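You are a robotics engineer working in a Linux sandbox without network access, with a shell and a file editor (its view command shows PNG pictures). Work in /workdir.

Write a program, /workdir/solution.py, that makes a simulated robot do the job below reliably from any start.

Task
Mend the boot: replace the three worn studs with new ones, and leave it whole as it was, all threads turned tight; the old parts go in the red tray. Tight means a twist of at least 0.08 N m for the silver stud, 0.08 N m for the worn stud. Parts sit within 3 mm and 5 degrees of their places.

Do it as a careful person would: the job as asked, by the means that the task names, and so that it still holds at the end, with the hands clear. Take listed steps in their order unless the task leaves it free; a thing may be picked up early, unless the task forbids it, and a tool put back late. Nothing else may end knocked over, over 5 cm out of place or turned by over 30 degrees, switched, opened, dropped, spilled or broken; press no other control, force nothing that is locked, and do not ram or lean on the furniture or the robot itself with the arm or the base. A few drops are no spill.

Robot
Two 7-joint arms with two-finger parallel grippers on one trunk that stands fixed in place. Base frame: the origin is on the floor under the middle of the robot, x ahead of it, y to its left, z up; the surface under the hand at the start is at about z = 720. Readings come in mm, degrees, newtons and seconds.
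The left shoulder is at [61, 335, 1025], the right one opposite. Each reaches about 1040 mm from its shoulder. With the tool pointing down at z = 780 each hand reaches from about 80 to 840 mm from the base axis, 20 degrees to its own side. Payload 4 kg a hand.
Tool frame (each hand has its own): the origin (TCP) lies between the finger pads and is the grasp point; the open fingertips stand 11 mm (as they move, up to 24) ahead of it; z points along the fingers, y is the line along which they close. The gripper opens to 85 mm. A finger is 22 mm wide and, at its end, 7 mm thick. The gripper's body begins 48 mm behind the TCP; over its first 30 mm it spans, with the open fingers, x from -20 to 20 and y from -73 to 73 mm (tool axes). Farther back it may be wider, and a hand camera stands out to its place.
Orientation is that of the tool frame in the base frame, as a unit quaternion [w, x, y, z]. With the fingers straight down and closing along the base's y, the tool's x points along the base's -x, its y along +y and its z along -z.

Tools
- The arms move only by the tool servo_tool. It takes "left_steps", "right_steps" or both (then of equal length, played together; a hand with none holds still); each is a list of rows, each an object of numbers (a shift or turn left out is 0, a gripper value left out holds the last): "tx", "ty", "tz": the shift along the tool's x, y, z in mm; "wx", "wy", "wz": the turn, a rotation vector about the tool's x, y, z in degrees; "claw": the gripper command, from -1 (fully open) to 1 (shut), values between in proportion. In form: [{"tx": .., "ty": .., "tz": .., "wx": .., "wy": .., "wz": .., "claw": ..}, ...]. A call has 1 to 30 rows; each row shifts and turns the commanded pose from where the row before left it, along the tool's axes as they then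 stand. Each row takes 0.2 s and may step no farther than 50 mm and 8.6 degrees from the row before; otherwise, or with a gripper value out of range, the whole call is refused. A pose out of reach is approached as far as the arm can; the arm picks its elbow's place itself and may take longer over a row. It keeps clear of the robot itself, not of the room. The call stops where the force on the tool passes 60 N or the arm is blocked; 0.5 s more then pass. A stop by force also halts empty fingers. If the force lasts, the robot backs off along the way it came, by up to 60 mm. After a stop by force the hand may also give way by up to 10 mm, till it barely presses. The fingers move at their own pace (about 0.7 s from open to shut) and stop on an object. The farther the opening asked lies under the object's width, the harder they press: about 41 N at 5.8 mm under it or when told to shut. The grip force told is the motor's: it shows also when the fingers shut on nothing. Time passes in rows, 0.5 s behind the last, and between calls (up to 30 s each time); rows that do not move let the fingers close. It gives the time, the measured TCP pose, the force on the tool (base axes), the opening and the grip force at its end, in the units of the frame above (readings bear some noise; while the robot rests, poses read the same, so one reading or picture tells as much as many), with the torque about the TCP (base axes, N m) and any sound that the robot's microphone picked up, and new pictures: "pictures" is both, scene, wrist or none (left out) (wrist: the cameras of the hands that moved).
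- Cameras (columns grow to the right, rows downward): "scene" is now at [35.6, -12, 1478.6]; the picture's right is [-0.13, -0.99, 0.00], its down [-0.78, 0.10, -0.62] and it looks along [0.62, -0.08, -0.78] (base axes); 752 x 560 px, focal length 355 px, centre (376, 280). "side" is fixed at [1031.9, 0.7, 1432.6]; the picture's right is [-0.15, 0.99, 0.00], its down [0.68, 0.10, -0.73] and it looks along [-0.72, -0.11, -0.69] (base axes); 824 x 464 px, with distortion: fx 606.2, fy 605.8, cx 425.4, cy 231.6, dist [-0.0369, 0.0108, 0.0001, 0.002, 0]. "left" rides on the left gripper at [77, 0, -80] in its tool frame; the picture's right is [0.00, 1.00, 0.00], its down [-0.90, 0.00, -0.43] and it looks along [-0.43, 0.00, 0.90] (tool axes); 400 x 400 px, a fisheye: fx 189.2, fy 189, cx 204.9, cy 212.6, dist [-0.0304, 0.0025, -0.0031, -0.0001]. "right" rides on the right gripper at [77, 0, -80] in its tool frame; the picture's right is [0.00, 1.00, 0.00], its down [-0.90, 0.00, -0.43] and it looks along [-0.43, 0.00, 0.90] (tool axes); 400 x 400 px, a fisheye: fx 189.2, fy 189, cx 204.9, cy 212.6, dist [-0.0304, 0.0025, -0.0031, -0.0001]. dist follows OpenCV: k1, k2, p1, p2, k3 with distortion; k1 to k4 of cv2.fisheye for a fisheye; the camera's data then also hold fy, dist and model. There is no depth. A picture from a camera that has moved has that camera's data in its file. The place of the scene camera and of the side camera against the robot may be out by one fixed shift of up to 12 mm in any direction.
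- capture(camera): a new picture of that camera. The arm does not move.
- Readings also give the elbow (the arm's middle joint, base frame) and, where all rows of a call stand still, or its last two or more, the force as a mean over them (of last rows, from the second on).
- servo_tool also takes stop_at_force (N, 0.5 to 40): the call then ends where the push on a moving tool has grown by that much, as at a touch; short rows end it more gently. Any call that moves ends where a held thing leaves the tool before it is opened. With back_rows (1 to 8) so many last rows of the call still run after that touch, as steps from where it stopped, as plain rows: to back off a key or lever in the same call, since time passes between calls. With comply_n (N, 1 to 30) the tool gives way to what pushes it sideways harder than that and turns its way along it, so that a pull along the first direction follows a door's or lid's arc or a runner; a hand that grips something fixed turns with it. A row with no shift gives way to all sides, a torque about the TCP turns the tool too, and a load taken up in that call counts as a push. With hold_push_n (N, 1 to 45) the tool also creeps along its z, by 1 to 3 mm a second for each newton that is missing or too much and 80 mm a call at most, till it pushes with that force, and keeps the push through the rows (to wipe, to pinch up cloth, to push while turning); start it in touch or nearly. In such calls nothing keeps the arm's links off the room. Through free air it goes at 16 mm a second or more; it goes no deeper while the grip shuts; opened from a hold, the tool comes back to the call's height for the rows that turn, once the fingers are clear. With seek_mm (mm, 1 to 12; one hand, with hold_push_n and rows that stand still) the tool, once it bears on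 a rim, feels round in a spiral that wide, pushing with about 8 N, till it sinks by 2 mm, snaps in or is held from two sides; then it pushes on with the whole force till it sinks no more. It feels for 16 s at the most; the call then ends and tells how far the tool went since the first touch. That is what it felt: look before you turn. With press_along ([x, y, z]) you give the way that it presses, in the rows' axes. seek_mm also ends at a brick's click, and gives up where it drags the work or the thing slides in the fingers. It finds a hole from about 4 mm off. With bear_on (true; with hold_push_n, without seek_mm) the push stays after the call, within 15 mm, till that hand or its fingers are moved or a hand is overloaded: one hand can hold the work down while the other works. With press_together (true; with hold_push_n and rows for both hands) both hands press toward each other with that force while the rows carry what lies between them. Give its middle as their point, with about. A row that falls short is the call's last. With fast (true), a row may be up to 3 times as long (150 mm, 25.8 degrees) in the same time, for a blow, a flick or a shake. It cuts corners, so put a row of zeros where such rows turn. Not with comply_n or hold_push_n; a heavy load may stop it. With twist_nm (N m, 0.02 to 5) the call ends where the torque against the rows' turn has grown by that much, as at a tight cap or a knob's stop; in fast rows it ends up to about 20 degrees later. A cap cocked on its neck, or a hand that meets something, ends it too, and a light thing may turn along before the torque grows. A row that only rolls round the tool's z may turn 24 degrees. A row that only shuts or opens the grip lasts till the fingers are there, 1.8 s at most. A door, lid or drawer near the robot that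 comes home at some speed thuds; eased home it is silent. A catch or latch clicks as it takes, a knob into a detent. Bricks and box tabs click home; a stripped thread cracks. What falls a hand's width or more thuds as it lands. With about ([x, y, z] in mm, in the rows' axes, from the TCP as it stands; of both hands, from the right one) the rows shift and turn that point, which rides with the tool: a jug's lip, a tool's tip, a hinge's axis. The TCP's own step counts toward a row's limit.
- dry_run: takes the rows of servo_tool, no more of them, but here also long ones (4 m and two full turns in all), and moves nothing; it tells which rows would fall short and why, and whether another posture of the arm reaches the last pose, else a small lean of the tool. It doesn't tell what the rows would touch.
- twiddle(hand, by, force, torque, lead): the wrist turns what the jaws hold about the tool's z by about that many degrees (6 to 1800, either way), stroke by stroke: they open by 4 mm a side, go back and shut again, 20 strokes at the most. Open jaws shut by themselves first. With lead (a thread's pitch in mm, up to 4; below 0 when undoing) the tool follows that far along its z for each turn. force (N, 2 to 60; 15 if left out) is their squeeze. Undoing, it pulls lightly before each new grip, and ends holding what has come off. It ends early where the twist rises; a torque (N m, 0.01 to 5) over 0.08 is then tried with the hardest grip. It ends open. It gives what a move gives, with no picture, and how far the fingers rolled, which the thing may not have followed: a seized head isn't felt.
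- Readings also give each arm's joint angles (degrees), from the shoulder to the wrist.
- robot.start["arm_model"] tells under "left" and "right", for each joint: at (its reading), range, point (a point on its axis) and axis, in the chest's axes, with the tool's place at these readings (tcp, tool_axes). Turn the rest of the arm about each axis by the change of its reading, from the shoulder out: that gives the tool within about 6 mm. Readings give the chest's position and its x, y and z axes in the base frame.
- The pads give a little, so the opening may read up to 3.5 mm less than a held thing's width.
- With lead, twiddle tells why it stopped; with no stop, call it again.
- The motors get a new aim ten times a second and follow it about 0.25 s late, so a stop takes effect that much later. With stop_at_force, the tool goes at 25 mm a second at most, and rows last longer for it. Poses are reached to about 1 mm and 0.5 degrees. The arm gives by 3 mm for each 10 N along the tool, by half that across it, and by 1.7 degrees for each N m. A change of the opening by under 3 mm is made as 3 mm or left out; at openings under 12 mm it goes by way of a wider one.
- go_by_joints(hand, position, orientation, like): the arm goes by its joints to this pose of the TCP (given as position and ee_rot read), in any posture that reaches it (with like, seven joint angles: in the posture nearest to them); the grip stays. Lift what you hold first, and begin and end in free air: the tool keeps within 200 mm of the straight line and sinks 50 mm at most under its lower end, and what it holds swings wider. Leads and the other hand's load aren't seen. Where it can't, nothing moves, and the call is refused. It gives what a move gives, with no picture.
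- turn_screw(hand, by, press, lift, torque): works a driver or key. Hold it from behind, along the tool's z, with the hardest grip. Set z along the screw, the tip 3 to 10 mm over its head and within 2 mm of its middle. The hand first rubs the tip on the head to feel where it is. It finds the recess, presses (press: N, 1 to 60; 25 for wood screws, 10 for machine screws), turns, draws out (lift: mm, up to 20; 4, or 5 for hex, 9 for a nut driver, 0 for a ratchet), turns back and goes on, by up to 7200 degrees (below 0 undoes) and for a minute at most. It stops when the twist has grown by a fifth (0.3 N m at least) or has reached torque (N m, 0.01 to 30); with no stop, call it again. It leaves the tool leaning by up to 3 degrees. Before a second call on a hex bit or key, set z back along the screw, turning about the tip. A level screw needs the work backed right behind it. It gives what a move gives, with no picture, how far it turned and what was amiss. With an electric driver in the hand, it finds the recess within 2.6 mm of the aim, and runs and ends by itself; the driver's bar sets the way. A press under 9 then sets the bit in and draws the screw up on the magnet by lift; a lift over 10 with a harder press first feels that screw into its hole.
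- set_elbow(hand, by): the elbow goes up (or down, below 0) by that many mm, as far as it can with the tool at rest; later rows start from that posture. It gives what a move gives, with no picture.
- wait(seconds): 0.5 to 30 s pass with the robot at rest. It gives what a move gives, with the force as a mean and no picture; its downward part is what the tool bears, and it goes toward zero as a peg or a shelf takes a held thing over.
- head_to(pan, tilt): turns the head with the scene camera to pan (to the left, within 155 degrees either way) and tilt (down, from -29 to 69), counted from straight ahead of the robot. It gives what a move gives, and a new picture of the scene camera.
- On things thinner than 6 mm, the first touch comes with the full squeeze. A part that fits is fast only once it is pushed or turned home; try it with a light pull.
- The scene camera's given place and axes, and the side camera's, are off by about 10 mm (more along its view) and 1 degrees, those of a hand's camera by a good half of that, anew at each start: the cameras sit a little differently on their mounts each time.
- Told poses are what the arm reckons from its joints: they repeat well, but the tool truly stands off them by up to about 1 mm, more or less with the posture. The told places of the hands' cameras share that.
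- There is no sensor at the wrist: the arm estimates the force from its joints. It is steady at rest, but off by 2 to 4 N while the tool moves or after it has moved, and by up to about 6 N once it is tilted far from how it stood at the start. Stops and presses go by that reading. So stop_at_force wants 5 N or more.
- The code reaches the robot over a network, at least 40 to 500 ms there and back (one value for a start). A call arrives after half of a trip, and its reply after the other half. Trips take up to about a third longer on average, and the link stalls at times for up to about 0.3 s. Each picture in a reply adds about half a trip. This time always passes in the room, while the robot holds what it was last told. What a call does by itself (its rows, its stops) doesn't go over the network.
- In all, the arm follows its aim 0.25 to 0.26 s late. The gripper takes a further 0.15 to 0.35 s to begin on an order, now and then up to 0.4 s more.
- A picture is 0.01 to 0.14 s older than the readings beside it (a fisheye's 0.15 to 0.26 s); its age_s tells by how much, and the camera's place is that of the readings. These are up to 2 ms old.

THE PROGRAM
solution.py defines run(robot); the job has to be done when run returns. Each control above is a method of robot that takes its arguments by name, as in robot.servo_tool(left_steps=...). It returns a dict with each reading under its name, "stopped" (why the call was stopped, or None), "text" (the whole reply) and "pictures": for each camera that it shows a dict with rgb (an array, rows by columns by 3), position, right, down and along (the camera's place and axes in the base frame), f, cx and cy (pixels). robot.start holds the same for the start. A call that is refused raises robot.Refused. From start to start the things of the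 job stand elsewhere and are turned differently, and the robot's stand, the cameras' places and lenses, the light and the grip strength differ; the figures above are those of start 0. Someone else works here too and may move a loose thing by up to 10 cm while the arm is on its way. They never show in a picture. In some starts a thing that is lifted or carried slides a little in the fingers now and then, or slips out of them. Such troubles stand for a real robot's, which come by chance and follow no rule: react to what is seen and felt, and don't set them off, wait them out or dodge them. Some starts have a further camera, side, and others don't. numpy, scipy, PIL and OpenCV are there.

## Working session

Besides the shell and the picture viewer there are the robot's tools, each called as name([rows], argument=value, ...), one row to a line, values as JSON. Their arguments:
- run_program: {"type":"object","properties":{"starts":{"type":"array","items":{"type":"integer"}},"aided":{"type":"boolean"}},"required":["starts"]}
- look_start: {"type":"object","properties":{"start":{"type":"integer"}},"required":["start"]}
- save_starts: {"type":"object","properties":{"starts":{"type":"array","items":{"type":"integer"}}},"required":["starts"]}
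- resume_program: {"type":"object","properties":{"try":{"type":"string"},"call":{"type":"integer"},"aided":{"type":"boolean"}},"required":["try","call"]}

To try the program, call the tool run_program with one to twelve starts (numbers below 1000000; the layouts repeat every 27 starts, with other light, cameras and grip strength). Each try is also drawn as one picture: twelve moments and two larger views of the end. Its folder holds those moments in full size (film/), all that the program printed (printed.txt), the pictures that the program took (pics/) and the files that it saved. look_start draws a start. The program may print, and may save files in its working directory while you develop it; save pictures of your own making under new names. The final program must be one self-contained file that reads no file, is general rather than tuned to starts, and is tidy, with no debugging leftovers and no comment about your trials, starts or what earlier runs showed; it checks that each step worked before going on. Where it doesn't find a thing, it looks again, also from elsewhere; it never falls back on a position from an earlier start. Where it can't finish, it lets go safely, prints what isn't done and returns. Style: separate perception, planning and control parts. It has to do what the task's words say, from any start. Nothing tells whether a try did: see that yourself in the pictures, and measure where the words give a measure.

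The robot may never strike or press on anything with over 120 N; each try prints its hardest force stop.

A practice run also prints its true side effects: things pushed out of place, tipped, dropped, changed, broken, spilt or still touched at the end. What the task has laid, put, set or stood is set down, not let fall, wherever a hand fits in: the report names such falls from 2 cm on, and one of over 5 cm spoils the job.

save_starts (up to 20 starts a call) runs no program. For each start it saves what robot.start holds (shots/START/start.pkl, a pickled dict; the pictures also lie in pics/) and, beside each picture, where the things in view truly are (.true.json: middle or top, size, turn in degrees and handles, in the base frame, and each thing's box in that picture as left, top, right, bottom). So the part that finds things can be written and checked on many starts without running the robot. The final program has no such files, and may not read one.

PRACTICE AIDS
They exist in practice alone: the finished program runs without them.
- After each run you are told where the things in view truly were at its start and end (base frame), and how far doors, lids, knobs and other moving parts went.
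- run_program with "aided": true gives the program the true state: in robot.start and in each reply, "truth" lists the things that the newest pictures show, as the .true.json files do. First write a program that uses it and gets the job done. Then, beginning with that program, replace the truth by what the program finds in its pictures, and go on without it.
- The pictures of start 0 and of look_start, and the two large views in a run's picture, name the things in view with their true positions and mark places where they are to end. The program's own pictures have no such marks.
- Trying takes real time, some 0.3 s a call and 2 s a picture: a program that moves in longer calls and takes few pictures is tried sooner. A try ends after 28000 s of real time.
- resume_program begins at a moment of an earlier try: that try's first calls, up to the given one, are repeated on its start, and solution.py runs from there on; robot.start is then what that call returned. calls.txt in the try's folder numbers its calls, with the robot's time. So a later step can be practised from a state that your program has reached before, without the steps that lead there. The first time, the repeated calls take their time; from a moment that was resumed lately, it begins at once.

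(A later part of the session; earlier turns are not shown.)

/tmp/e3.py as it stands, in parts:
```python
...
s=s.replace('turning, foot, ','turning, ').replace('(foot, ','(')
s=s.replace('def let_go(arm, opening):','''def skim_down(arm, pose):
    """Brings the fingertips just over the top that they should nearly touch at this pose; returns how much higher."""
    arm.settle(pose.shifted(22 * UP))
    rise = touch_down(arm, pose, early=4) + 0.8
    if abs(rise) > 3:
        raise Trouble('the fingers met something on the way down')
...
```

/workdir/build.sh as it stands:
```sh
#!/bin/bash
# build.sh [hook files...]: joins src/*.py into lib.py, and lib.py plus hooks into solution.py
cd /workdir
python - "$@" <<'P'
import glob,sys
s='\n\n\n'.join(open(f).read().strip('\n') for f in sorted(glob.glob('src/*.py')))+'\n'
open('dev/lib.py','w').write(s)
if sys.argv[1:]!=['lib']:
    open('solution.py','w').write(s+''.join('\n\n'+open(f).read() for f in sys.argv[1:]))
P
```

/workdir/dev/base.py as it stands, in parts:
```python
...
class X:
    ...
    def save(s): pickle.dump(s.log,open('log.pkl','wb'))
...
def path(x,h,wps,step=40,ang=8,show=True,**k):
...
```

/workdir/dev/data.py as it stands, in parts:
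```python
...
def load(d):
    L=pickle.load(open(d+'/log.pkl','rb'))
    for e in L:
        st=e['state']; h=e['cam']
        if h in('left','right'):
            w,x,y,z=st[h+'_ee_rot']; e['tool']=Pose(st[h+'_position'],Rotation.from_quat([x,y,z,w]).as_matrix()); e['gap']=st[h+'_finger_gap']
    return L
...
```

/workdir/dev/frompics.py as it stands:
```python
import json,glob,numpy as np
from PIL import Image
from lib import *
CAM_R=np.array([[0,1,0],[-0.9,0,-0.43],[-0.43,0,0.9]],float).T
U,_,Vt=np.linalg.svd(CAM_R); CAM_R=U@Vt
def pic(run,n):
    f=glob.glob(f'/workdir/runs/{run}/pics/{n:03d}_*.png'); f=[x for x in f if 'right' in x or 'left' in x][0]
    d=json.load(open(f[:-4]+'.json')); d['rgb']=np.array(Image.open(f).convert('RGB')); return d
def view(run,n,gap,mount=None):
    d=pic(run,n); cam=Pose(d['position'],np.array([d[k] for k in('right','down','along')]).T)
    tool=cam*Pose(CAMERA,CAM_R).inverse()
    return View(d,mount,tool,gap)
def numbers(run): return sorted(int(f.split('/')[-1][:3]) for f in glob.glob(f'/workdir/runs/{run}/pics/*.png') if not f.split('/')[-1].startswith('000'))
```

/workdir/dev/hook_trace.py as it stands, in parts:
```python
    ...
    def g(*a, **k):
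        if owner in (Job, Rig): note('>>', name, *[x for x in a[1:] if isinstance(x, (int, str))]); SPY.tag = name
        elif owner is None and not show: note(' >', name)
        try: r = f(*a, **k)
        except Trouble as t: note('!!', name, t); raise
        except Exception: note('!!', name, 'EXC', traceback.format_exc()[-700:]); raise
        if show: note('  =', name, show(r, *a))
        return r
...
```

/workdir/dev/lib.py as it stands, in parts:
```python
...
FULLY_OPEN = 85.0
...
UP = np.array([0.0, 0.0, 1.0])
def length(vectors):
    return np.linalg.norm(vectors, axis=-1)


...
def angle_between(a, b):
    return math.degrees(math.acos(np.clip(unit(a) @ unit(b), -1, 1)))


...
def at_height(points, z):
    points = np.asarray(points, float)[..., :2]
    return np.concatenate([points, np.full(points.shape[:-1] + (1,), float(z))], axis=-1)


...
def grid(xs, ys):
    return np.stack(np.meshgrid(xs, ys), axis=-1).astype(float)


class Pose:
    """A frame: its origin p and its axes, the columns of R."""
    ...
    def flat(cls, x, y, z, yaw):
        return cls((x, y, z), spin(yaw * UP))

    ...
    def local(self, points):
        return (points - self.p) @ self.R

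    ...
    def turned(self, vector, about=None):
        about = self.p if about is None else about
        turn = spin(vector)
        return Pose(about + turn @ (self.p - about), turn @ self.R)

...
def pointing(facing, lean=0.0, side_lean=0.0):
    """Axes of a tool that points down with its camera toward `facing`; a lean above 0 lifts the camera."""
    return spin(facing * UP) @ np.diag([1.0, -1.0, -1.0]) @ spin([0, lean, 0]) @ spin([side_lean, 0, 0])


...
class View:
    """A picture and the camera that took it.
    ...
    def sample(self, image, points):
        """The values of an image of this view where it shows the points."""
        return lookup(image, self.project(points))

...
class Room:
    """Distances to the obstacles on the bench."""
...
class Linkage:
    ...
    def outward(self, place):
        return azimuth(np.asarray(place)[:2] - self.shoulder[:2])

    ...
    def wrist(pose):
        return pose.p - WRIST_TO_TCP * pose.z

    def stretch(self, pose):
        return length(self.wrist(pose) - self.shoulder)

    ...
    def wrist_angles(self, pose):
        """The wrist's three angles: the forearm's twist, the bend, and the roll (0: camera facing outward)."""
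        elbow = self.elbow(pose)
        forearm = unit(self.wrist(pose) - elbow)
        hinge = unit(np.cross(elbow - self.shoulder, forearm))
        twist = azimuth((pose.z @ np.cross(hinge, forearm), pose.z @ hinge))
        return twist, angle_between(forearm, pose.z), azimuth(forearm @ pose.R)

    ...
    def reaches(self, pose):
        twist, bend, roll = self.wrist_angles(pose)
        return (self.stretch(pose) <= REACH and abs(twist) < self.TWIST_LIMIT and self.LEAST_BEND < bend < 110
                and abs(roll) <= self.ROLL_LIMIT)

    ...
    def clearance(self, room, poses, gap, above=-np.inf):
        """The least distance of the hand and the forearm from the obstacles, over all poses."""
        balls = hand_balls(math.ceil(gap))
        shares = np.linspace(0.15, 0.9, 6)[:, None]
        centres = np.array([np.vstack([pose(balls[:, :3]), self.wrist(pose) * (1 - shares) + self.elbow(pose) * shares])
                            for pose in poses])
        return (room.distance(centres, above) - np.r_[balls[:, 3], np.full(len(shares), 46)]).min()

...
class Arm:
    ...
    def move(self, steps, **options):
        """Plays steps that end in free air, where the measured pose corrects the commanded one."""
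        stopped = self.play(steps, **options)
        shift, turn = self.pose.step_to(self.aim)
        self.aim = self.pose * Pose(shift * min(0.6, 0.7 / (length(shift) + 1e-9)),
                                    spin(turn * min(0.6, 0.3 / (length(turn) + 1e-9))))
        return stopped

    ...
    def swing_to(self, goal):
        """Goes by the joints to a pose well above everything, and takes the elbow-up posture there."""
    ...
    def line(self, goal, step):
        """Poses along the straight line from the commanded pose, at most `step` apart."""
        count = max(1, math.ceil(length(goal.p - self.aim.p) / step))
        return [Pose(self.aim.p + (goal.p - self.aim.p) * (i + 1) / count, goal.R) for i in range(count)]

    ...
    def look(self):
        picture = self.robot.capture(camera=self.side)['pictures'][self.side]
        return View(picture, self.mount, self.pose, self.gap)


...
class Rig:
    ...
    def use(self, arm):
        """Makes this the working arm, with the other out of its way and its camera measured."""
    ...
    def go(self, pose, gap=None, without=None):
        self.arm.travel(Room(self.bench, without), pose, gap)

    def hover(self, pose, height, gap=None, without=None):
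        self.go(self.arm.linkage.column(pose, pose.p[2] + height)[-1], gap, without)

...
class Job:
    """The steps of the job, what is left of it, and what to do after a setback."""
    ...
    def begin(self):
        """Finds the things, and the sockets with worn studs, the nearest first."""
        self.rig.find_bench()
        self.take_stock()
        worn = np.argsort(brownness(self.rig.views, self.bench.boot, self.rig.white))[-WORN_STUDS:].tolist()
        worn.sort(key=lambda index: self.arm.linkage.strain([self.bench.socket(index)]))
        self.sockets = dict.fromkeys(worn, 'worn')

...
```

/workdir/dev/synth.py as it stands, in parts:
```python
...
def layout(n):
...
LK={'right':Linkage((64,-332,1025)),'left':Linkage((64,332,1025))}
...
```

run_program(starts=[7,34,61,22,49,76,19,21])

```text
start 7: the program ran to its end; ended at 759 s after 277 calls; force stops 0; side effects: none; picture: runs/029_start7/film.png
truly, at the start (base frame, mm): silver stud middle [737.0, -336.0, 737.0], turned 177.0 degrees; silver stud middle [736.0, -7.0, 858.0], turned -90.0 degrees; silver stud middle [684.0, -150.0, 858.0], turned -90.0 degrees; silver stud middle [648.0, -386.0, 728.0], turned 178.0 degrees; silver stud middle [485.0, -248.0, 730.0], turned 176.0 degrees; silver stud middle [743.0, -207.0, 858.0], turned -90.0 degrees; worn stud middle [694.0, -7.0, 856.0], turned -90.0 degrees; worn stud middle [743.0, -150.0, 856.0], turned -90.0 degrees; worn stud middle [691.0, -207.0, 856.0], turned -90.0 degrees; stud tray top [565.0, 55.0, 733.0], turned -90.0 degrees
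truly, at the end (base frame, mm): silver stud middle [654.0, -200.0, 737.0], turned -164.0 degrees; silver stud middle [736.0, -7.0, 858.0], turned -90.0 degrees; silver stud middle [684.0, -150.0, 858.0], turned -90.0 degrees; silver stud middle [648.0, -386.0, 728.0], turned 178.0 degrees; silver stud middle [540.0, -264.0, 747.0], turned -86.0 degrees; silver stud middle [743.0, -207.0, 858.0], turned -90.0 degrees; worn stud middle [694.0, -7.0, 856.0], turned -90.0 degrees; worn stud middle [743.0, -150.0, 856.0], turned -90.0 degrees; worn stud middle [691.0, -207.0, 856.0], turned -90.0 degrees; stud tray top [565.0, 55.0, 733.0], turned -90.0 degrees; lasted black shoe middle [565.0, 490.0, 786.0], turned -90.0 degrees; soling cradle middle [565.0, 490.0, 754.0], turned -90.0 degrees; brown leather quarter middle [710.0, 703.0, 721.0], turned 90.0 degrees
laid at [  87.  -65. -115.]
found [(np.float64(0.26), 4), (np.float64(0.01), 146), (np.float64(0.02), 153)]
Setback: there is no room to grip the stud.
Setback: there is no room to grip the stud.
Setback: there is no room to grip the stud.
Setback: the stud is no longer where it was.

start 34: the program ran to its end; ended at 449 s after 179 calls; force stops 0; side effects: none; picture: runs/029_start34/film.png
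truly, at the start (base frame, mm): silver stud middle [737.0, -336.0, 737.0], turned 177.0 degrees; silver stud middle [736.0, -7.0, 858.0], turned -90.0 degrees; silver stud middle [684.0, -150.0, 858.0], turned -90.0 degrees; silver stud middle [648.0, -386.0, 728.0], turned 178.0 degrees; silver stud middle [485.0, -248.0, 730.0], turned 176.0 degrees; silver stud middle [743.0, -207.0, 858.0], turned -90.0 degrees; worn stud middle [694.0, -7.0, 856.0], turned -90.0 degrees; worn stud middle [743.0, -150.0, 856.0], turned -90.0 degrees; worn stud middle [691.0, -207.0, 856.0], turned -90.0 degrees; stud tray top [565.0, 55.0, 733.0], turned -90.0 degrees; red tray middle [565.0, 55.0, 740.0], turned -90.0 degrees; new rubber outsole middle [670.0, 220.0, 731.0], turned -180.0 degrees; blue football boot middle [715.0, -115.0, 790.0], turned -90.0 degrees
truly, at the end (base frame, mm): silver stud middle [540.0, -265.0, 747.0], turned -6.0 degrees; silver stud middle [736.0, -7.0, 858.0], turned -90.0 degrees; silver stud middle [684.0, -150.0, 858.0], turned -90.0 degrees; silver stud middle [648.0, -386.0, 728.0], turned 178.0 degrees; silver stud middle [485.0, -248.0, 730.0], turned 176.0 degrees; silver stud middle [743.0, -207.0, 858.0], turned -90.0 degrees; worn stud middle [694.0, -7.0, 856.0], turned -90.0 degrees; worn stud middle [743.0, -150.0, 856.0], turned -90.0 degrees; worn stud middle [691.0, -207.0, 856.0], turned -90.0 degrees; stud tray top [565.0, 55.0, 733.0], turned -90.0 degrees; lasted black shoe middle [565.0, 490.0, 786.0], turned -90.0 degrees; soling cradle middle [565.0, 490.0, 754.0], turned -90.0 degrees; brown leather quarter middle [710.0, 703.0, 721.0], turned 90.0 degrees
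laid at [  96.  -65. -115.]
found [(np.float64(0.38), 1), (np.float64(0.01), 131), (np.float64(0.01), 138)]

start 61: the program ran to its end; ended at 850 s after 309 calls; force stops 0; side effects: none; picture: runs/029_start61/film.png
truly, at the start (base frame, mm): silver stud middle [737.0, -336.0, 737.0], turned 177.0 degrees; silver stud middle [736.0, -7.0, 858.0], turned -90.0 degrees; silver stud middle [684.0, -150.0, 858.0], turned -90.0 degrees; silver stud middle [648.0, -386.0, 728.0], turned 178.0 degrees; silver stud middle [485.0, -248.0, 730.0], turned 176.0 degrees; silver stud middle [743.0, -207.0, 858.0], turned -90.0 degrees; worn stud middle [694.0, -7.0, 856.0], turned -90.0 degrees; worn stud middle [743.0, -150.0, 856.0], turned -90.0 degrees; worn stud middle [691.0, -207.0, 856.0], turned -90.0 degrees; stud tray top [565.0, 55.0, 733.0], turned -90.0 degrees; red tray middle [565.0, 55.0, 740.0], turned -90.0 degrees; blue football boot middle [715.0, -115.0, 790.0], turned -90.0 degrees; stud changing board middle [665.0, -115.0, 730.0], turned -90.0 degrees; new rubber outsole middle [670.0, 220.0, 731.0], turned -180.0 degrees
truly, at the end (base frame, mm): silver stud middle [654.0, -168.0, 737.0], turned 125.0 degrees; silver stud middle [736.0, -7.0, 858.0], turned -90.0 degrees; silver stud middle [684.0, -150.0, 858.0], turned -90.0 degrees; silver stud middle [648.0, -386.0, 728.0], turned 178.0 degrees; silver stud middle [540.0, -265.0, 747.0], turned -85.0 degrees; silver stud middle [743.0, -207.0, 858.0], turned -90.0 degrees; worn stud middle [694.0, -7.0, 856.0], turned -90.0 degrees; worn stud middle [743.0, -150.0, 856.0], turned -90.0 degrees; worn stud middle [691.0, -207.0, 856.0], turned -90.0 degrees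; stud tray top [565.0, 55.0, 733.0], turned -90.0 degrees; lasted black shoe middle [565.0, 490.0, 786.0], turned -90.0 degrees; soling cradle middle [565.0, 490.0, 754.0], turned -90.0 degrees; brown leather quarter middle [710.0, 703.0, 721.0], turned 90.0 degrees
laid at [  73.  -65. -115.]
found [(np.float64(0.24), 3), (np.float64(0.01), 103), (np.float64(0.01), 158)]
Setback: the fingers shut to 0 mm, which is not a stud.
Setback: the fingers shut to 0 mm, which is not a stud.
Setback: the stud is no longer where it was.
Setback: the stud is no longer where it was.

start 22: the program ran to its end; ended at 1454 s after 567 calls; force stops 0; side effects: none; picture: runs/029_start22/film.png
truly, at the start (base frame, mm): silver stud middle [594.0, -29.0, 737.0], turned 113.0 degrees; silver stud middle [686.0, -107.0, 858.0], turned -90.0 degrees; silver stud middle [634.0, -250.0, 858.0], turned -90.0 degrees; silver stud middle [712.0, -397.0, 737.0], turned -126.0 degrees; silver stud middle [754.0, -344.0, 737.0], turned -157.0 degrees; silver stud middle [693.0, -307.0, 858.0], turned -90.0 degrees; worn stud middle [644.0, -107.0, 856.0], turned -90.0 degrees; worn stud middle [693.0, -250.0, 856.0], turned -90.0 degrees; worn stud middle [641.0, -307.0, 856.0], turned -90.0 degrees; stud tray top [512.0, -174.0, 733.0], turned 122.0 degrees; blue football boot middle [665.0, -215.0, 790.0], turned -90.0 degrees; red tray middle [512.0, -174.0, 740.0], turned 122.0 degrees; stud changing board middle [615.0, -215.0, 730.0], turned -90.0 degrees
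truly, at the end (base frame, mm): silver stud middle [646.0, -108.0, 858.0], turned -75.0 degrees; silver stud middle [688.0, -108.0, 858.0], turned -90.0 degrees; silver stud middle [636.0, -251.0, 858.0], turned -90.0 degrees; silver stud middle [643.0, -308.0, 858.0], turned 26.0 degrees; silver stud middle [695.0, -251.0, 858.0], turned 152.0 degrees; silver stud middle [695.0, -308.0, 858.0], turned -90.0 degrees; worn stud middle [497.0, -147.0, 742.0], turned 32.0 degrees; worn stud middle [515.0, -175.0, 742.0], turned 32.0 degrees; worn stud middle [532.0, -205.0, 742.0], turned 32.0 degrees; stud tray top [513.0, -174.0, 733.0], turned 122.0 degrees; lasted black shoe middle [515.0, 390.0, 786.0], turned -90.0 degrees; soling cradle middle [515.0, 390.0, 754.0], turned -90.0 degrees; brown leather quarter middle [660.0, 603.0, 721.0], turned 90.0 degrees; black shoe upper middle [772.0, 530.0, 756.0], turned 128.0 degrees; grey leather offcut middle [736.0, 639.0, 721.0], turned 90.0 degrees; blue football boot middle [667.0, -216.0, 790.0], turned -90.0 degrees
Setback: the stud slipped out of the fingers.
Setback: the stud slipped out of the fingers.

start 49: the program ran to its end; ended at 772 s after 255 calls; force stops 0; side effects: none; picture: runs/029_start49/film.png
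truly, at the start (base frame, mm): silver stud middle [594.0, -29.0, 737.0], turned 113.0 degrees; silver stud middle [686.0, -107.0, 858.0], turned -90.0 degrees; silver stud middle [634.0, -250.0, 858.0], turned -90.0 degrees; silver stud middle [712.0, -397.0, 737.0], turned -126.0 degrees; silver stud middle [754.0, -344.0, 737.0], turned -157.0 degrees; silver stud middle [693.0, -307.0, 858.0], turned -90.0 degrees; worn stud middle [644.0, -107.0, 856.0], turned -90.0 degrees; worn stud middle [693.0, -250.0, 856.0], turned -90.0 degrees; worn stud middle [641.0, -307.0, 856.0], turned -90.0 degrees; stud tray top [512.0, -174.0, 733.0], turned 122.0 degrees; new rubber outsole middle [620.0, 120.0, 731.0], turned -180.0 degrees; blue football boot middle [665.0, -215.0, 790.0], turned -90.0 degrees; red tray middle [512.0, -174.0, 740.0], turned 122.0 degrees; lasted black shoe middle [515.0, 390.0, 786.0], turned -90.0 degrees
truly, at the end (base frame, mm): silver stud middle [594.0, -29.0, 737.0], turned 113.0 degrees; silver stud middle [686.0, -107.0, 858.0], turned -90.0 degrees; silver stud middle [634.0, -250.0, 858.0], turned -90.0 degrees; silver stud middle [490.0, -314.0, 747.0], turned 83.0 degrees; silver stud middle [754.0, -344.0, 737.0], turned -157.0 degrees; silver stud middle [693.0, -307.0, 858.0], turned -90.0 degrees; worn stud middle [644.0, -107.0, 856.0], turned -90.0 degrees; worn stud middle [693.0, -250.0, 856.0], turned -90.0 degrees; worn stud middle [641.0, -307.0, 856.0], turned -90.0 degrees; stud tray top [512.0, -174.0, 733.0], turned 122.0 degrees; lasted black shoe middle [515.0, 390.0, 786.0], turned -90.0 degrees; soling cradle middle [515.0, 390.0, 754.0], turned -90.0 degrees; brown leather quarter middle [660.0, 603.0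, 721.0], turned 90.0 degrees; black shoe upper middle [772.0, 530.0, 756.0], turned 128.0 degrees; grey leather offcut middle [736.0, 639.0, 721.0], turned 90.0 degrees; blue football boot middle [665.0, -215.0, 790.0], turned -90.0 degrees
laid at [  87.  -65. -115.]
found [(np.float64(0.28), 1), (np.float64(0.01), 90), (np.float64(0.01), 151)]
Setback: there is no room to grip the stud.
Setback: there is no room to grip the stud.
Setback: there is no room to grip the stud.

start 76: the program ran to its end; ended at 758 s after 258 calls; force stops 0; side effects: none; picture: runs/029_start76/film.png
truly, at the start (base frame, mm): silver stud middle [594.0, -29.0, 737.0], turned 113.0 degrees; silver stud middle [686.0, -107.0, 858.0], turned -90.0 degrees; silver stud middle [634.0, -250.0, 858.0], turned -90.0 degrees; silver stud middle [712.0, -397.0, 737.0], turned -126.0 degrees; silver stud middle [754.0, -344.0, 737.0], turned -157.0 degrees; silver stud middle [693.0, -307.0, 858.0], turned -90.0 degrees; worn stud middle [644.0, -107.0, 856.0], turned -90.0 degrees; worn stud middle [693.0, -250.0, 856.0], turned -90.0 degrees; worn stud middle [641.0, -307.0, 856.0], turned -90.0 degrees; stud tray top [512.0, -174.0, 733.0], turned 122.0 degrees; red tray middle [512.0, -174.0, 740.0], turned 122.0 degrees; blue football boot middle [665.0, -215.0, 790.0], turned -90.0 degrees; stud changing board middle [615.0, -215.0, 730.0], turned -90.0 degrees
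truly, at the end (base frame, mm): silver stud middle [490.0, -315.0, 747.0], turned 99.0 degrees; silver stud middle [686.0, -107.0, 858.0], turned -90.0 degrees; silver stud middle [634.0, -250.0, 858.0], turned -90.0 degrees; silver stud middle [604.0, -292.0, 738.0], turned -180.0 degrees; silver stud middle [754.0, -344.0, 737.0], turned -157.0 degrees; silver stud middle [693.0, -307.0, 858.0], turned -90.0 degrees; worn stud middle [644.0, -107.0, 856.0], turned -90.0 degrees; worn stud middle [693.0, -250.0, 856.0], turned -90.0 degrees; worn stud middle [641.0, -307.0, 856.0], turned -90.0 degrees; stud tray top [512.0, -174.0, 733.0], turned 122.0 degrees; lasted black shoe middle [515.0, 390.0, 786.0], turned -90.0 degrees; soling cradle middle [515.0, 390.0, 754.0], turned -90.0 degrees; brown leather quarter middle [660.0, 603.0, 721.0], turned 90.0 degrees; black shoe upper middle [772.0, 530.0, 756.0], turned 128.0 degrees; blue football boot middle [665.0, -215.0, 790.0], turned -90.0 degrees; stud changing board middle [615.0, -215.0, 730.0], turned -90.0 degrees
laid at [  75.  -65. -115.]
found [(np.float64(0.39), 4), (np.float64(0.01), 82), (np.float64(0.01), 96)]
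Setback: there is no room to grip the stud.
Setback: there is no room to grip the stud.
Setback: there is no room to grip the stud.
Setback: there is no room to grip the stud.

start 19: the program ran to its end; ended at 929 s after 301 calls; force stops 0; side effects: none; picture: runs/029_start19/film.png
truly, at the start (base frame, mm): silver stud middle [564.0, -182.0, 738.0], turned 94.0 degrees; silver stud middle [686.0, -7.0, 858.0], turned -90.0 degrees; silver stud middle [634.0, -150.0, 858.0], turned -90.0 degrees; silver stud middle [757.0, -107.0, 737.0], turned 32.0 degrees; silver stud middle [527.0, -105.0, 737.0], turned 131.0 degrees; silver stud middle [693.0, -207.0, 858.0], turned -90.0 degrees; worn stud middle [644.0, -7.0, 856.0], turned -90.0 degrees; worn stud middle [693.0, -150.0, 856.0], turned -90.0 degrees; worn stud middle [641.0, -207.0, 856.0], turned -90.0 degrees; stud tray top [515.0, 55.0, 733.0], turned -90.0 degrees; blue football boot middle [665.0, -115.0, 790.0], turned -90.0 degrees; stud changing board middle [615.0, -115.0, 730.0], turned -90.0 degrees; red tray middle [515.0, 55.0, 740.0], turned -90.0 degrees
truly, at the end (base frame, mm): silver stud middle [602.0, -192.0, 737.0], turned -163.0 degrees; silver stud middle [686.0, -7.0, 858.0], turned -90.0 degrees; silver stud middle [634.0, -150.0, 858.0], turned -90.0 degrees; silver stud middle [757.0, -107.0, 737.0], turned 32.0 degrees; silver stud middle [491.0, -265.0, 747.0], turned 99.0 degrees; silver stud middle [693.0, -207.0, 858.0], turned -90.0 degrees; worn stud middle [644.0, -7.0, 856.0], turned -90.0 degrees; worn stud middle [693.0, -150.0, 856.0], turned -90.0 degrees; worn stud middle [641.0, -207.0, 856.0], turned -90.0 degrees; stud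 tray top [515.0, 55.0, 733.0], turned -90.0 degrees; lasted black shoe middle [515.0, 490.0, 786.0], turned -90.0 degrees; soling cradle middle [515.0, 490.0, 754.0], turned -90.0 degrees; brown leather quarter middle [660.0, 703.0, 721.0], turned 90.0 degrees; black shoe upper middle [772.0, 630.0, 756.0], turned 128.0 degrees
laid at [  78.  -65. -115.]
found [(np.float64(0.27), 2), (np.float64(0.31), 116), (np.float64(0.01), 178)]
Setback: the stud is no longer where it was.
Setback: the stud is no longer where it was.
Setback: the stud is no longer where it was.
Setback: the stud is no longer where it was.

start 21: the program ran to its end; ended at 1498 s after 530 calls; force stops 0; side effects: none; picture: runs/029_start21/film.png
truly, at the start (base frame, mm): silver stud middle [706.0, 69.0, 737.0], turned -37.0 degrees; silver stud middle [686.0, -7.0, 858.0], turned -90.0 degrees; silver stud middle [634.0, -150.0, 858.0], turned -90.0 degrees; silver stud middle [585.0, -357.0, 737.0], turned -159.0 degrees; silver stud middle [580.0, -150.0, 737.0], turned -150.0 degrees; silver stud middle [693.0, -207.0, 858.0], turned -90.0 degrees; worn stud middle [644.0, -7.0, 856.0], turned -90.0 degrees; worn stud middle [693.0, -150.0, 856.0], turned -90.0 degrees; worn stud middle [641.0, -207.0, 856.0], turned -90.0 degrees; stud tray top [515.0, 55.0, 733.0], turned -90.0 degrees; blue football boot middle [665.0, -115.0, 790.0], turned -90.0 degrees; red tray middle [515.0, 55.0, 740.0], turned -90.0 degrees; stud changing board middle [615.0, -115.0, 730.0], turned -90.0 degrees; new rubber outsole middle [620.0, 220.0, 731.0], turned -180.0 degrees
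truly, at the end (base frame, mm): silver stud middle [647.0, -5.0, 858.0], turned 113.0 degrees; silver stud middle [689.0, -5.0, 858.0], turned -90.0 degrees; silver stud middle [637.0, -148.0, 858.0], turned -90.0 degrees; silver stud middle [696.0, -148.0, 858.0], turned -81.0 degrees; silver stud middle [644.0, -205.0, 858.0], turned 96.0 degrees; silver stud middle [696.0, -205.0, 858.0], turned -90.0 degrees; worn stud middle [518.0, 57.0, 742.0], turned -180.0 degrees; worn stud middle [518.0, 24.0, 742.0], turned -180.0 degrees; worn stud middle [517.0, 91.0, 742.0], turned -180.0 degrees; stud tray top [516.0, 56.0, 733.0], turned -90.0 degrees; lasted black shoe middle [515.0, 490.0, 786.0], turned -90.0 degrees; soling cradle middle [515.0, 490.0, 754.0], turned -90.0 degrees; brown leather quarter middle [660.0, 703.0, 721.0], turned 90.0 degrees; black shoe upper middle [772.0, 630.0, 756.0], turned 128.0 degrees
Setback: the fingers shut to 0 mm, which is not a stud.
```

resume_program(try="028_start169", call=743)

```text
start 169: the program ran to its end; ended at 1790 s after 28 calls; force stops 0; side effects: none; picture: runs/030_start169/film.png
truly, at the start (base frame, mm): silver stud middle [737.0, -336.0, 737.0], turned 177.0 degrees; silver stud middle [736.0, -7.0, 858.0], turned -90.0 degrees; silver stud middle [684.0, -150.0, 858.0], turned -90.0 degrees; silver stud middle [648.0, -386.0, 728.0], turned 178.0 degrees; silver stud middle [485.0, -248.0, 730.0], turned 176.0 degrees; silver stud middle [743.0, -207.0, 858.0], turned -90.0 degrees; worn stud middle [694.0, -7.0, 856.0], turned -90.0 degrees; worn stud middle [743.0, -150.0, 856.0], turned -90.0 degrees; worn stud middle [691.0, -207.0, 856.0], turned -90.0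 degrees; stud tray top [565.0, 55.0, 733.0], turned -90.0 degrees; blue football boot middle [715.0, -115.0, 790.0], turned -90.0 degrees; red tray middle [565.0, 55.0, 740.0], turned -90.0 degrees
truly, at the end (base frame, mm): silver stud middle [652.0, -202.0, 737.0], turned -80.0 degrees; silver stud middle [732.0, -7.0, 858.0], turned -90.0 degrees; silver stud middle [680.0, -150.0, 858.0], turned -90.0 degrees; silver stud middle [690.0, -7.0, 858.0], turned -157.0 degrees; silver stud middle [739.0, -150.0, 858.0], turned -111.0 degrees; silver stud middle [739.0, -207.0, 858.0], turned -90.0 degrees; worn stud middle [565.0, 57.0, 741.0], turned -116.0 degrees; worn stud middle [566.0, 23.0, 741.0], turned -115.0 degrees; worn stud middle [563.0, 89.0, 742.0], turned 180.0 degrees; stud tray top [564.0, 55.0, 733.0], turned -90.0 degrees; lasted black shoe middle [565.0, 490.0, 786.0], turned -90.0 degrees; soling cradle middle [565.0, 490.0, 754.0], turned -90.0 degrees; brown leather quarter middle [710.0, 703.0, 721.0], turned 90.0 degrees
Setback: 'scene'.
Setback: 'scene'.
Setback: 'scene'.
Setback: 'scene'.
Setback: 'scene'.
Setback: 'scene'.
Setback: 'scene'.
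Setback: 'scene'.
Setback: 'scene'.
Not done: the things were not found, so no stud is changed.
```

```bash
cd /workdir; for s in 7 34 61 49 76 19; do echo "== $s"; awk '/>> begin/{n++} /find_bench/{m++} m>=2' runs/029_start$s/trace.txt | grep -E "= (examine|plan_pick|follow|search_boot)|^!! (pick|examine)" | head -14 | cut -c1-120; done
```

```text
== 7
  = search_boot (0.75, array([ 722., -117.,  852.]))
  = search_boot (0.82, array([ 715., -115.,  852.]))
  = search_boot (0.83, array([ 716., -115.,  852.]))
  = examine new [ 654.4 -199.   737.6] h-163 t93 s1.51
  = plan_pick None
  = plan_pick None
!! pick there is no room to grip the stud
  = search_boot (0.83, array([ 716., -115.,  852.]))
  = examine new [ 654.6 -198.9  737.4] h-163 t92 s1.45
  = plan_pick None
  = plan_pick None
!! pick there is no room to grip the stud
  = search_boot (0.83, array([ 716., -115.,  852.]))
  = examine new [ 654.5 -199.2  737.2] h-165 t92 s1.41
== 34
  = search_boot (0.72, array([ 727., -100.,  852.]))
  = search_boot (0.84, array([ 720., -112.,  852.]))
  = search_boot (0.84, array([ 714. , -115. ,  851.7]))
  = examine new [ 649.2 -209.1  737.2] h178 t91 s1.53
  = plan_pick None
  = plan_pick (np.float64(13.2), '[ 639.6 -195.3  756.4] f-167 lean30', 61)
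  = follow new [ 650.7 -210.   737.2] h180 t91 s1.35
  = examine new [ 569.6 -241.7  749.1] h115 t91 s1.22
  = follow new [ 569.7 -241.8  749.2] h115 t91 s1.24
  = examine new [ 538.8 -264.1  746.7] h-5 t0 s1.35
== 61
  = search_boot (0.8, array([ 696., -111.,  852.]))
  = search_boot (0.84, array([ 715., -115.,  852.]))
  = search_boot (0.85, array([ 715. , -116. ,  851.7]))
  = examine new [ 650.2 -187.1  738.6] h16 t34 s1.37
  = plan_pick None
  = plan_pick (np.float64(13.2), '[ 642.2 -179.5  756.6] f-179 lean20', 44)
  = follow new [ 652.2 -184.5  739.1] h14 t34 s0.90
!! pick the fingers shut to 0 mm, which is not a stud
  = search_boot (0.84, array([ 715. , -113. ,  851.7]))
  = examine new [ 651.4 -182.7  739.7] h26 t180 s1.42
  = plan_pick (np.float64(21.2), '[ 639.1 -180.2  758.8] f179 lean21', 27)
  = plan_pick (np.float64(14.9), '[ 639.2 -166.8  755.7] f0 lean40', 58)
  = follow new [ 651.  -181.4  739.7] h14 t180 s1.12
!! pick the fingers shut to 0 mm, which is not a stud
== 49
  = search_boot (0.77, array([ 648., -228.,  852.]))
  = search_boot (0.69, array([ 664., -213.,  852.]))
  = search_boot (0.83, array([ 665. , -215. ,  852.2]))
  = examine new [ 600.  -304.4  738. ] h0 t88 s1.51
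  = plan_pick None
  = plan_pick None
!! pick there is no room to grip the stud
  = search_boot (0.83, array([ 665. , -216. ,  852.2]))
  = examine new [ 599.6 -304.4  737.7] h-1 t94 s1.36
  = plan_pick None
  = plan_pick None
!! pick there is no room to grip the stud
  = search_boot (0.82, array([ 665. , -216. ,  852.2]))
  = examine new [ 599.7 -304.4  737.7] h-1 t94 s1.39
== 76
  = search_boot (0.79, array([ 656., -225.,  852.]))
  = search_boot (0.78, array([ 662., -210.,  852.]))
  = search_boot (0.83, array([ 666. , -216. ,  852.2]))
  = examine new [ 604.5 -292.   738.1] h-1 t86 s1.14
  = plan_pick None
  = plan_pick None
!! pick there is no room to grip the stud
  = search_boot (0.83, array([ 665. , -216. ,  852.2]))
  = examine new [ 604.3 -292.2  738.3] h179 t112 s1.02
  = plan_pick None
  = plan_pick None
!! pick there is no room to grip the stud
  = search_boot (0.83, array([ 666. , -216. ,  852.2]))
  = examine new [ 604.2 -292.2  738.2] h179 t112 s1.15
== 19
  = search_boot (0.76, array([ 674., -128.,  852.]))
  = search_boot (0.84, array([ 663., -114.,  852.]))
  = search_boot (0.84, array([ 666. , -114. ,  852.4]))
  = examine new [ 599.7 -190.5  739.4] h6 t35 s1.33
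  = plan_pick None
  = plan_pick (np.float64(10.7), '[ 591.9 -191.4  757.2] f-174 lean20', 34)
  = follow new [ 599.8 -192.2  739.6] h14 t35 s0.69
!! pick the stud is no longer where it was
  = search_boot (0.82, array([ 665. , -115. ,  852.4]))
  = examine new [ 601.  -190.8  740.4] h21 t180 s1.49
  = plan_pick None
  = plan_pick (np.float64(14.7), '[ 589.  -192.1  756.3] f6 lean40', 33)
  = follow new [ 599.4 -192.7  740.4] h15 t180 s-0.51
!! pick the stud is no longer where it was
```

```bash
cd /workdir && cat > dev/t_low.py <<'E'
import sys; sys.path.insert(0,'/workdir/dev')
from frompics import *
import glob
from PIL import ImageDraw
best=[]
for run,boot in (('028_start162',(665,-15,-90)),('028_start164',(665,-15,-90)),('028_start165',(585,-435,90)),('028_start168',(585,-435,90)),('028_start169',(715,-115,-90)),('029_start19',(665,-115,-90)),('028_start171',(585,-435,90))):
    B=Pose.flat(boot[0],boot[1],852,boot[2])
    for f in sorted(glob.glob(f'/workdir/runs/{run}/pics/*.json')):
        n=f.split('/')[-1]
        if n.startswith('000') or 'scene' in n: continue
        d=json.load(open(f)); p=np.array(d['position']); l=B.local(p)
        a=angle_between(np.array(d['along']),B.p-60*UP-p)
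        if a<42 and l[2]<45 and abs(l[1])>90: best.append((l[2]/abs(l[1]),run,int(n[:3]),l.round(),round(a),boot))
best.sort(key=lambda b:b[0])
W=Image.new('RGB',(1600,1066))
sel=[];
for b in best:
    if all(length(b[3]-o[3])>45 for o in sel): sel.append(b)
for i,b in enumerate(sel[:6]):
    print(b[1:5]); m=Image.fromarray(pic(b[1],b[2])['rgb']).resize((533,533),Image.LANCZOS); W.paste(m,(i%3*533,i//3*533))
W.save('/workdir/m1.png')
E
python3 dev/t_low.py
```

```text
('029_start19', 237, array([ 101., -186.,  -36.]), 32)
('028_start168', 56, array([-144., -160.,   -0.]), 39)
('029_start19', 59, array([ 135., -161.,   -0.]), 39)
('029_start19', 297, array([ -26., -186.,   26.]), 41)
('028_start165', 46, array([  58., -173.,   25.]), 42)
('028_start171', 218, array([ -74., -177.,   28.]), 40)
```

View /workdir/m1.png

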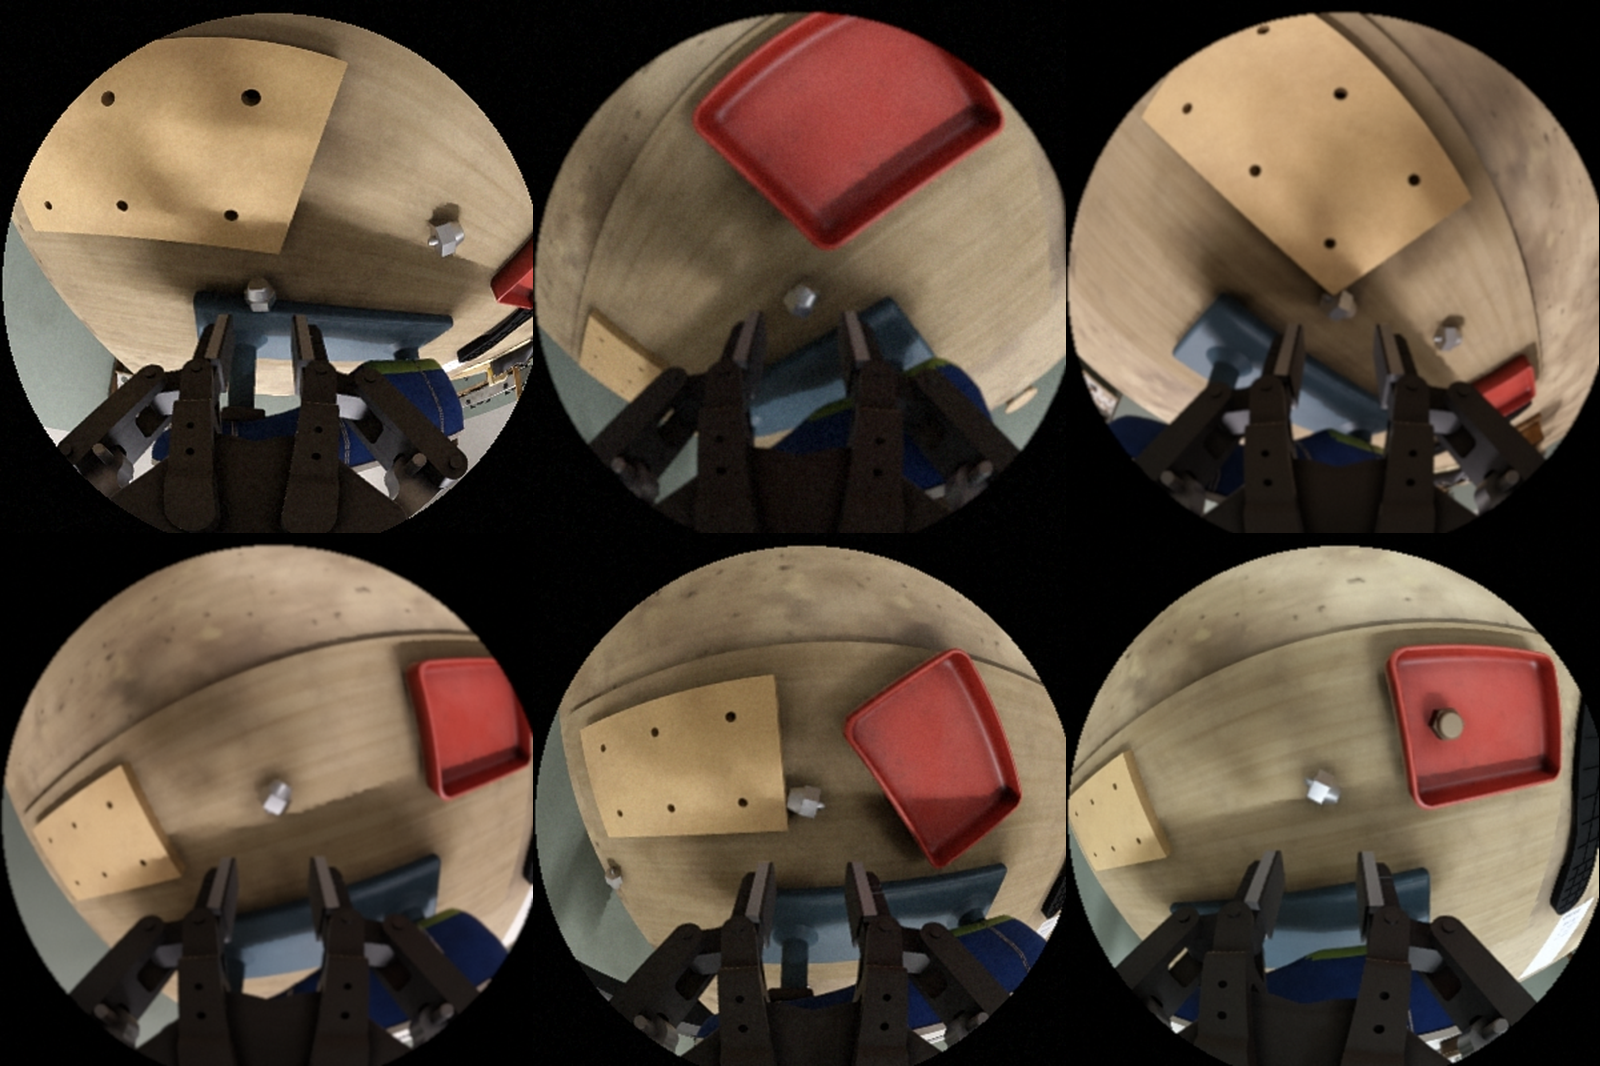

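```bash
cd /workdir && cat > dev/hook_side.py <<'E'
# ---- dev only: low side pictures of the boot
def _work(s):
    s.begin(); rig, bench = s.rig, s.bench
    arm = rig.arms[1]; rig.use(arm); out = []
    for x in (-110, -40, 30, 100):
        pose = Pose(at_height(bench.boot((x, -165)), bench.table + 62), pointing(bench.boot.yaw + 90 - 12, 88))
        try:
            rig.go(pose.turned(arm.linkage.wrist(pose) * 0), FULLY_OPEN); v = arm.look()
            out.append((SPY.log[-1]['pic'], arm.mount, arm.pose.p, arm.pose.R, bench.boot.p, bench.boot.R))
        except Trouble as t: print(x, t)
    pickle.dump(out, open('side.pkl', 'wb')); s.sockets = {0: 'done'}
    rig.hover(Pose(arm.pose.p, pointing(bench.boot.yaw + 70)), 150)
Job.work = _work
E
./build.sh dev/hook_log.py dev/hook_trace.py dev/hook_side.py; cd dev; python3 - <<'E'
from synth import *
for n in (0,4):
  bench,S=layout(n); lk=LK['left']
  for x in (-110,-40,30,100):
    pose = Pose(at_height(bench.boot((x, -165)), bench.table + 62), pointing(bench.boot.yaw + 90 - 12, 88))
    print(n,x,lk.reaches(pose),np.round(lk.wrist_angles(pose)),round(lk.stretch(pose)),round(lk.clearance(Room(bench),[pose],85)))
E
```

```text
0 -110 False [ 133.  118. -152.] 319 11
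0 -40 True [ 128.  105. -159.] 361 11
0 30 False [ 125.   96. -169.] 412 11
0 100 False [ 121.   89. -179.] 467 11
4 -110 False [ 139.  129. -150.] 295 11
4 -40 False [ 132.  114. -154.] 330 8
4 30 False [ 127.  102. -162.] 375 11
4 100 False [ 124.   94. -172.] 427 11
```

```bash
cd /workdir && cat > dev/hook_side.py <<'E'
# ---- dev only: leaning through the straight wrist, and low side pictures of the boot
def _work(s):
    s.begin(); rig, bench = s.rig, s.bench
    arm = rig.arms[0]; rig.use(arm); out = []
    at = at_height(bench.boot((40, -150)), bench.table + 200)
    def J(): return np.round(arm.joints).astype(int).tolist(), round(float(length(arm.pose.p - arm.aim.p)), 1)
    for turn in (0, 12, -25, 45):
        f = arm.linkage.outward(at) + turn
        arm.swing_to(Pose(at + 60 * UP, pointing(f))); arm.move([Pose(at, pointing(f)), None]); line = [J()]
        for leans in ((8, 16, 24, 32), (40, 48, 56, 64), (56, 48, 40, 32), (24, 16, 8, 0)):
            st = arm.move([Pose(at, pointing(f, lean)) for lean in leans] + [None]); line.append((J(), st and st[:40]))
        print(turn, line)
    f = arm.linkage.outward(at)
    arm.swing_to(Pose(at + 60 * UP, pointing(f))); arm.move([Pose(at, pointing(f)), FULLY_OPEN, None])
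    arm.move([Pose(at, pointing(f, lean)) for lean in range(8, 73, 8)] + [None])
    for x in (90, 20, -50, -100):
        pose = Pose(at_height(bench.boot((x, -120)), bench.table + 70), pointing(bench.boot.yaw + 90 + 10, 78))
        st = arm.move([pose, None]); print(x, J(), st); arm.look()
        out.append((SPY.log[-1]['pic'], arm.mount, arm.pose.p, arm.pose.R, bench.boot.p, bench.boot.R))
    pickle.dump(out, open('side.pkl', 'wb')); s.sockets = {0: 'done'}
    arm.move([Pose(at, pointing(f, 72))] + [Pose(at, pointing(f, lean)) for lean in range(64, -1, -8)] + [None]); print(J())
Job.work = _work
E
./build.sh dev/hook_log.py dev/hook_trace.py dev/hook_side.py
```

```text
(no output)
```

run_program(starts=[7])

```text
start 7: the program ran to its end; ended at 159 s after 75 calls; force stops 0; side effects: none; picture: runs/031_start7/film.png
truly, at the start (base frame, mm): silver stud middle [737.0, -336.0, 737.0], turned 177.0 degrees; silver stud middle [736.0, -7.0, 858.0], turned -90.0 degrees; silver stud middle [684.0, -150.0, 858.0], turned -90.0 degrees; silver stud middle [648.0, -386.0, 728.0], turned 178.0 degrees; silver stud middle [485.0, -248.0, 730.0], turned 176.0 degrees; silver stud middle [743.0, -207.0, 858.0], turned -90.0 degrees; worn stud middle [694.0, -7.0, 856.0], turned -90.0 degrees; worn stud middle [743.0, -150.0, 856.0], turned -90.0 degrees; worn stud middle [691.0, -207.0, 856.0], turned -90.0 degrees; stud tray top [565.0, 55.0, 733.0], turned -90.0 degrees
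truly, at the end (base frame, mm): silver stud middle [737.0, -336.0, 737.0], turned 177.0 degrees; silver stud middle [736.0, -7.0, 858.0], turned -90.0 degrees; silver stud middle [684.0, -150.0, 858.0], turned -90.0 degrees; silver stud middle [648.0, -386.0, 728.0], turned 178.0 degrees; silver stud middle [485.0, -248.0, 730.0], turned 176.0 degrees; silver stud middle [743.0, -207.0, 858.0], turned -90.0 degrees; worn stud middle [694.0, -7.0, 856.0], turned -90.0 degrees; worn stud middle [743.0, -150.0, 856.0], turned -90.0 degrees; worn stud middle [691.0, -207.0, 856.0], turned -90.0 degrees; stud tray top [565.0, 55.0, 733.0], turned -90.0 degrees; lasted black shoe middle [565.0, 490.0, 786.0], turned -90.0 degrees; soling cradle middle [565.0, 490.0, 754.0], turned -90.0 degrees; brown leather quarter middle [710.0, 703.0, 721.0], turned 90.0 degrees
0 [([18, 37, -2, 78, 1, 65, -1], 0.7), (([19, 22, -1, 115, 3, 10, -3], 0.4), None), (([20, 35, 2, 142, 1, -61, -2], 0.4), None), (([18, 22, -1, 115, 2, 11, -2], 0.2), None), (([18, 37, -2, 78, 1, 65, -1], 0.6), None)]
12 [([19, 37, -1, 79, 1, 65, 12], 0.5), (([3, 24, -15, 114, -12, 12, 27], 0.2), None), (([-25, 46, -45, 139, 5, -51, 33], 0.2), None), (([4, 24, -14, 114, -16, 12, 31], 0.2), None), (([21, 36, 4, 79, -3, 65, 14], 0.2), None)]
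-25 [([19, 37, 0, 78, 0, 65, -25], 0.5), (([43, 25, 19, 112, 28, 20, -58], 0.7), None), (([89, 64, 76, 134, 16, -30, -80], 0.3), None), (([42, 25, 17, 112, 31, 20, -61], 0.3), None), (([15, 37, -6, 79, 4, 65, -28], 0.5), None)]
45 [([19, 37, 0, 78, 0, 65, 45], 0.2), (([-13, 31, -24, 102, -26, 34, 78], 0.5), None), (([-51, 65, -67, 116, -43, 8, 122], 0.3), None), (([-11, 31, -21, 103, -30, 34, 82], 0.4), None), (([20, 36, 1, 79, -1, 65, 46], 0.2), None)]
90 ([9, 77, -8, 134, -3, -110, 7], 0.7) None
20 ([16, 76, -17, 129, -14, -106, 11], 0.5) None
-50 ([23, 76, -23, 123, -22, -102, 14], 0.4) None
-100 ([27, 76, -26, 117, -27, -99, 18], 0.5) None
([28, 37, 15, 79, -10, 66, 8], 0.5)
```

```bash
cd /workdir/dev && cat > t_side.py <<'E'
from lib import *
import pickle
from PIL import Image, ImageDraw
D=pickle.load(open('/workdir/runs/031_start7/side.pkl','rb'))
W=Image.new('RGB',(1600,1000)); S=2.4
for i,(pic,mount,p,R,bp,bR) in enumerate(D):
    v=View(pic,mount); B=Pose(bp,bR); print(B.local(v.camera.p).round())
    xs=np.arange(160,-170,-1/S); zs=np.arange(30,-150,-1/S); g=grid(xs,zs)
    P=B(np.stack([g[...,0],0*g[...,0],g[...,1]],-1))
    m=Image.fromarray(v.sample(v.rgb,P).clip(0,255).astype(np.uint8)).point(lambda t:255*(t/255)**0.6); d=ImageDraw.Draw(m)
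    for x in range(-150,151,50): d.line([((160-x)*S,0),((160-x)*S,500)],fill=(255,255,0)); d.text(((160-x)*S+2,2),str(x),fill=(255,0,0))
    for z in range(0,-141,-20): d.line([(0,(30-z)*S),(800,(30-z)*S)],fill=(255,255,0)); d.text((2,(30-z)*S-11),str(z),fill=(255,0,0))
    W.paste(m,(i%2*800,i//2*500))
W.save('/workdir/m1.png')
E
python3 t_side.py
```

```text
[ 100. -178.   27.]
[  29. -177.   28.]
[ -40. -177.   29.]
[ -89. -177.   28.]
```

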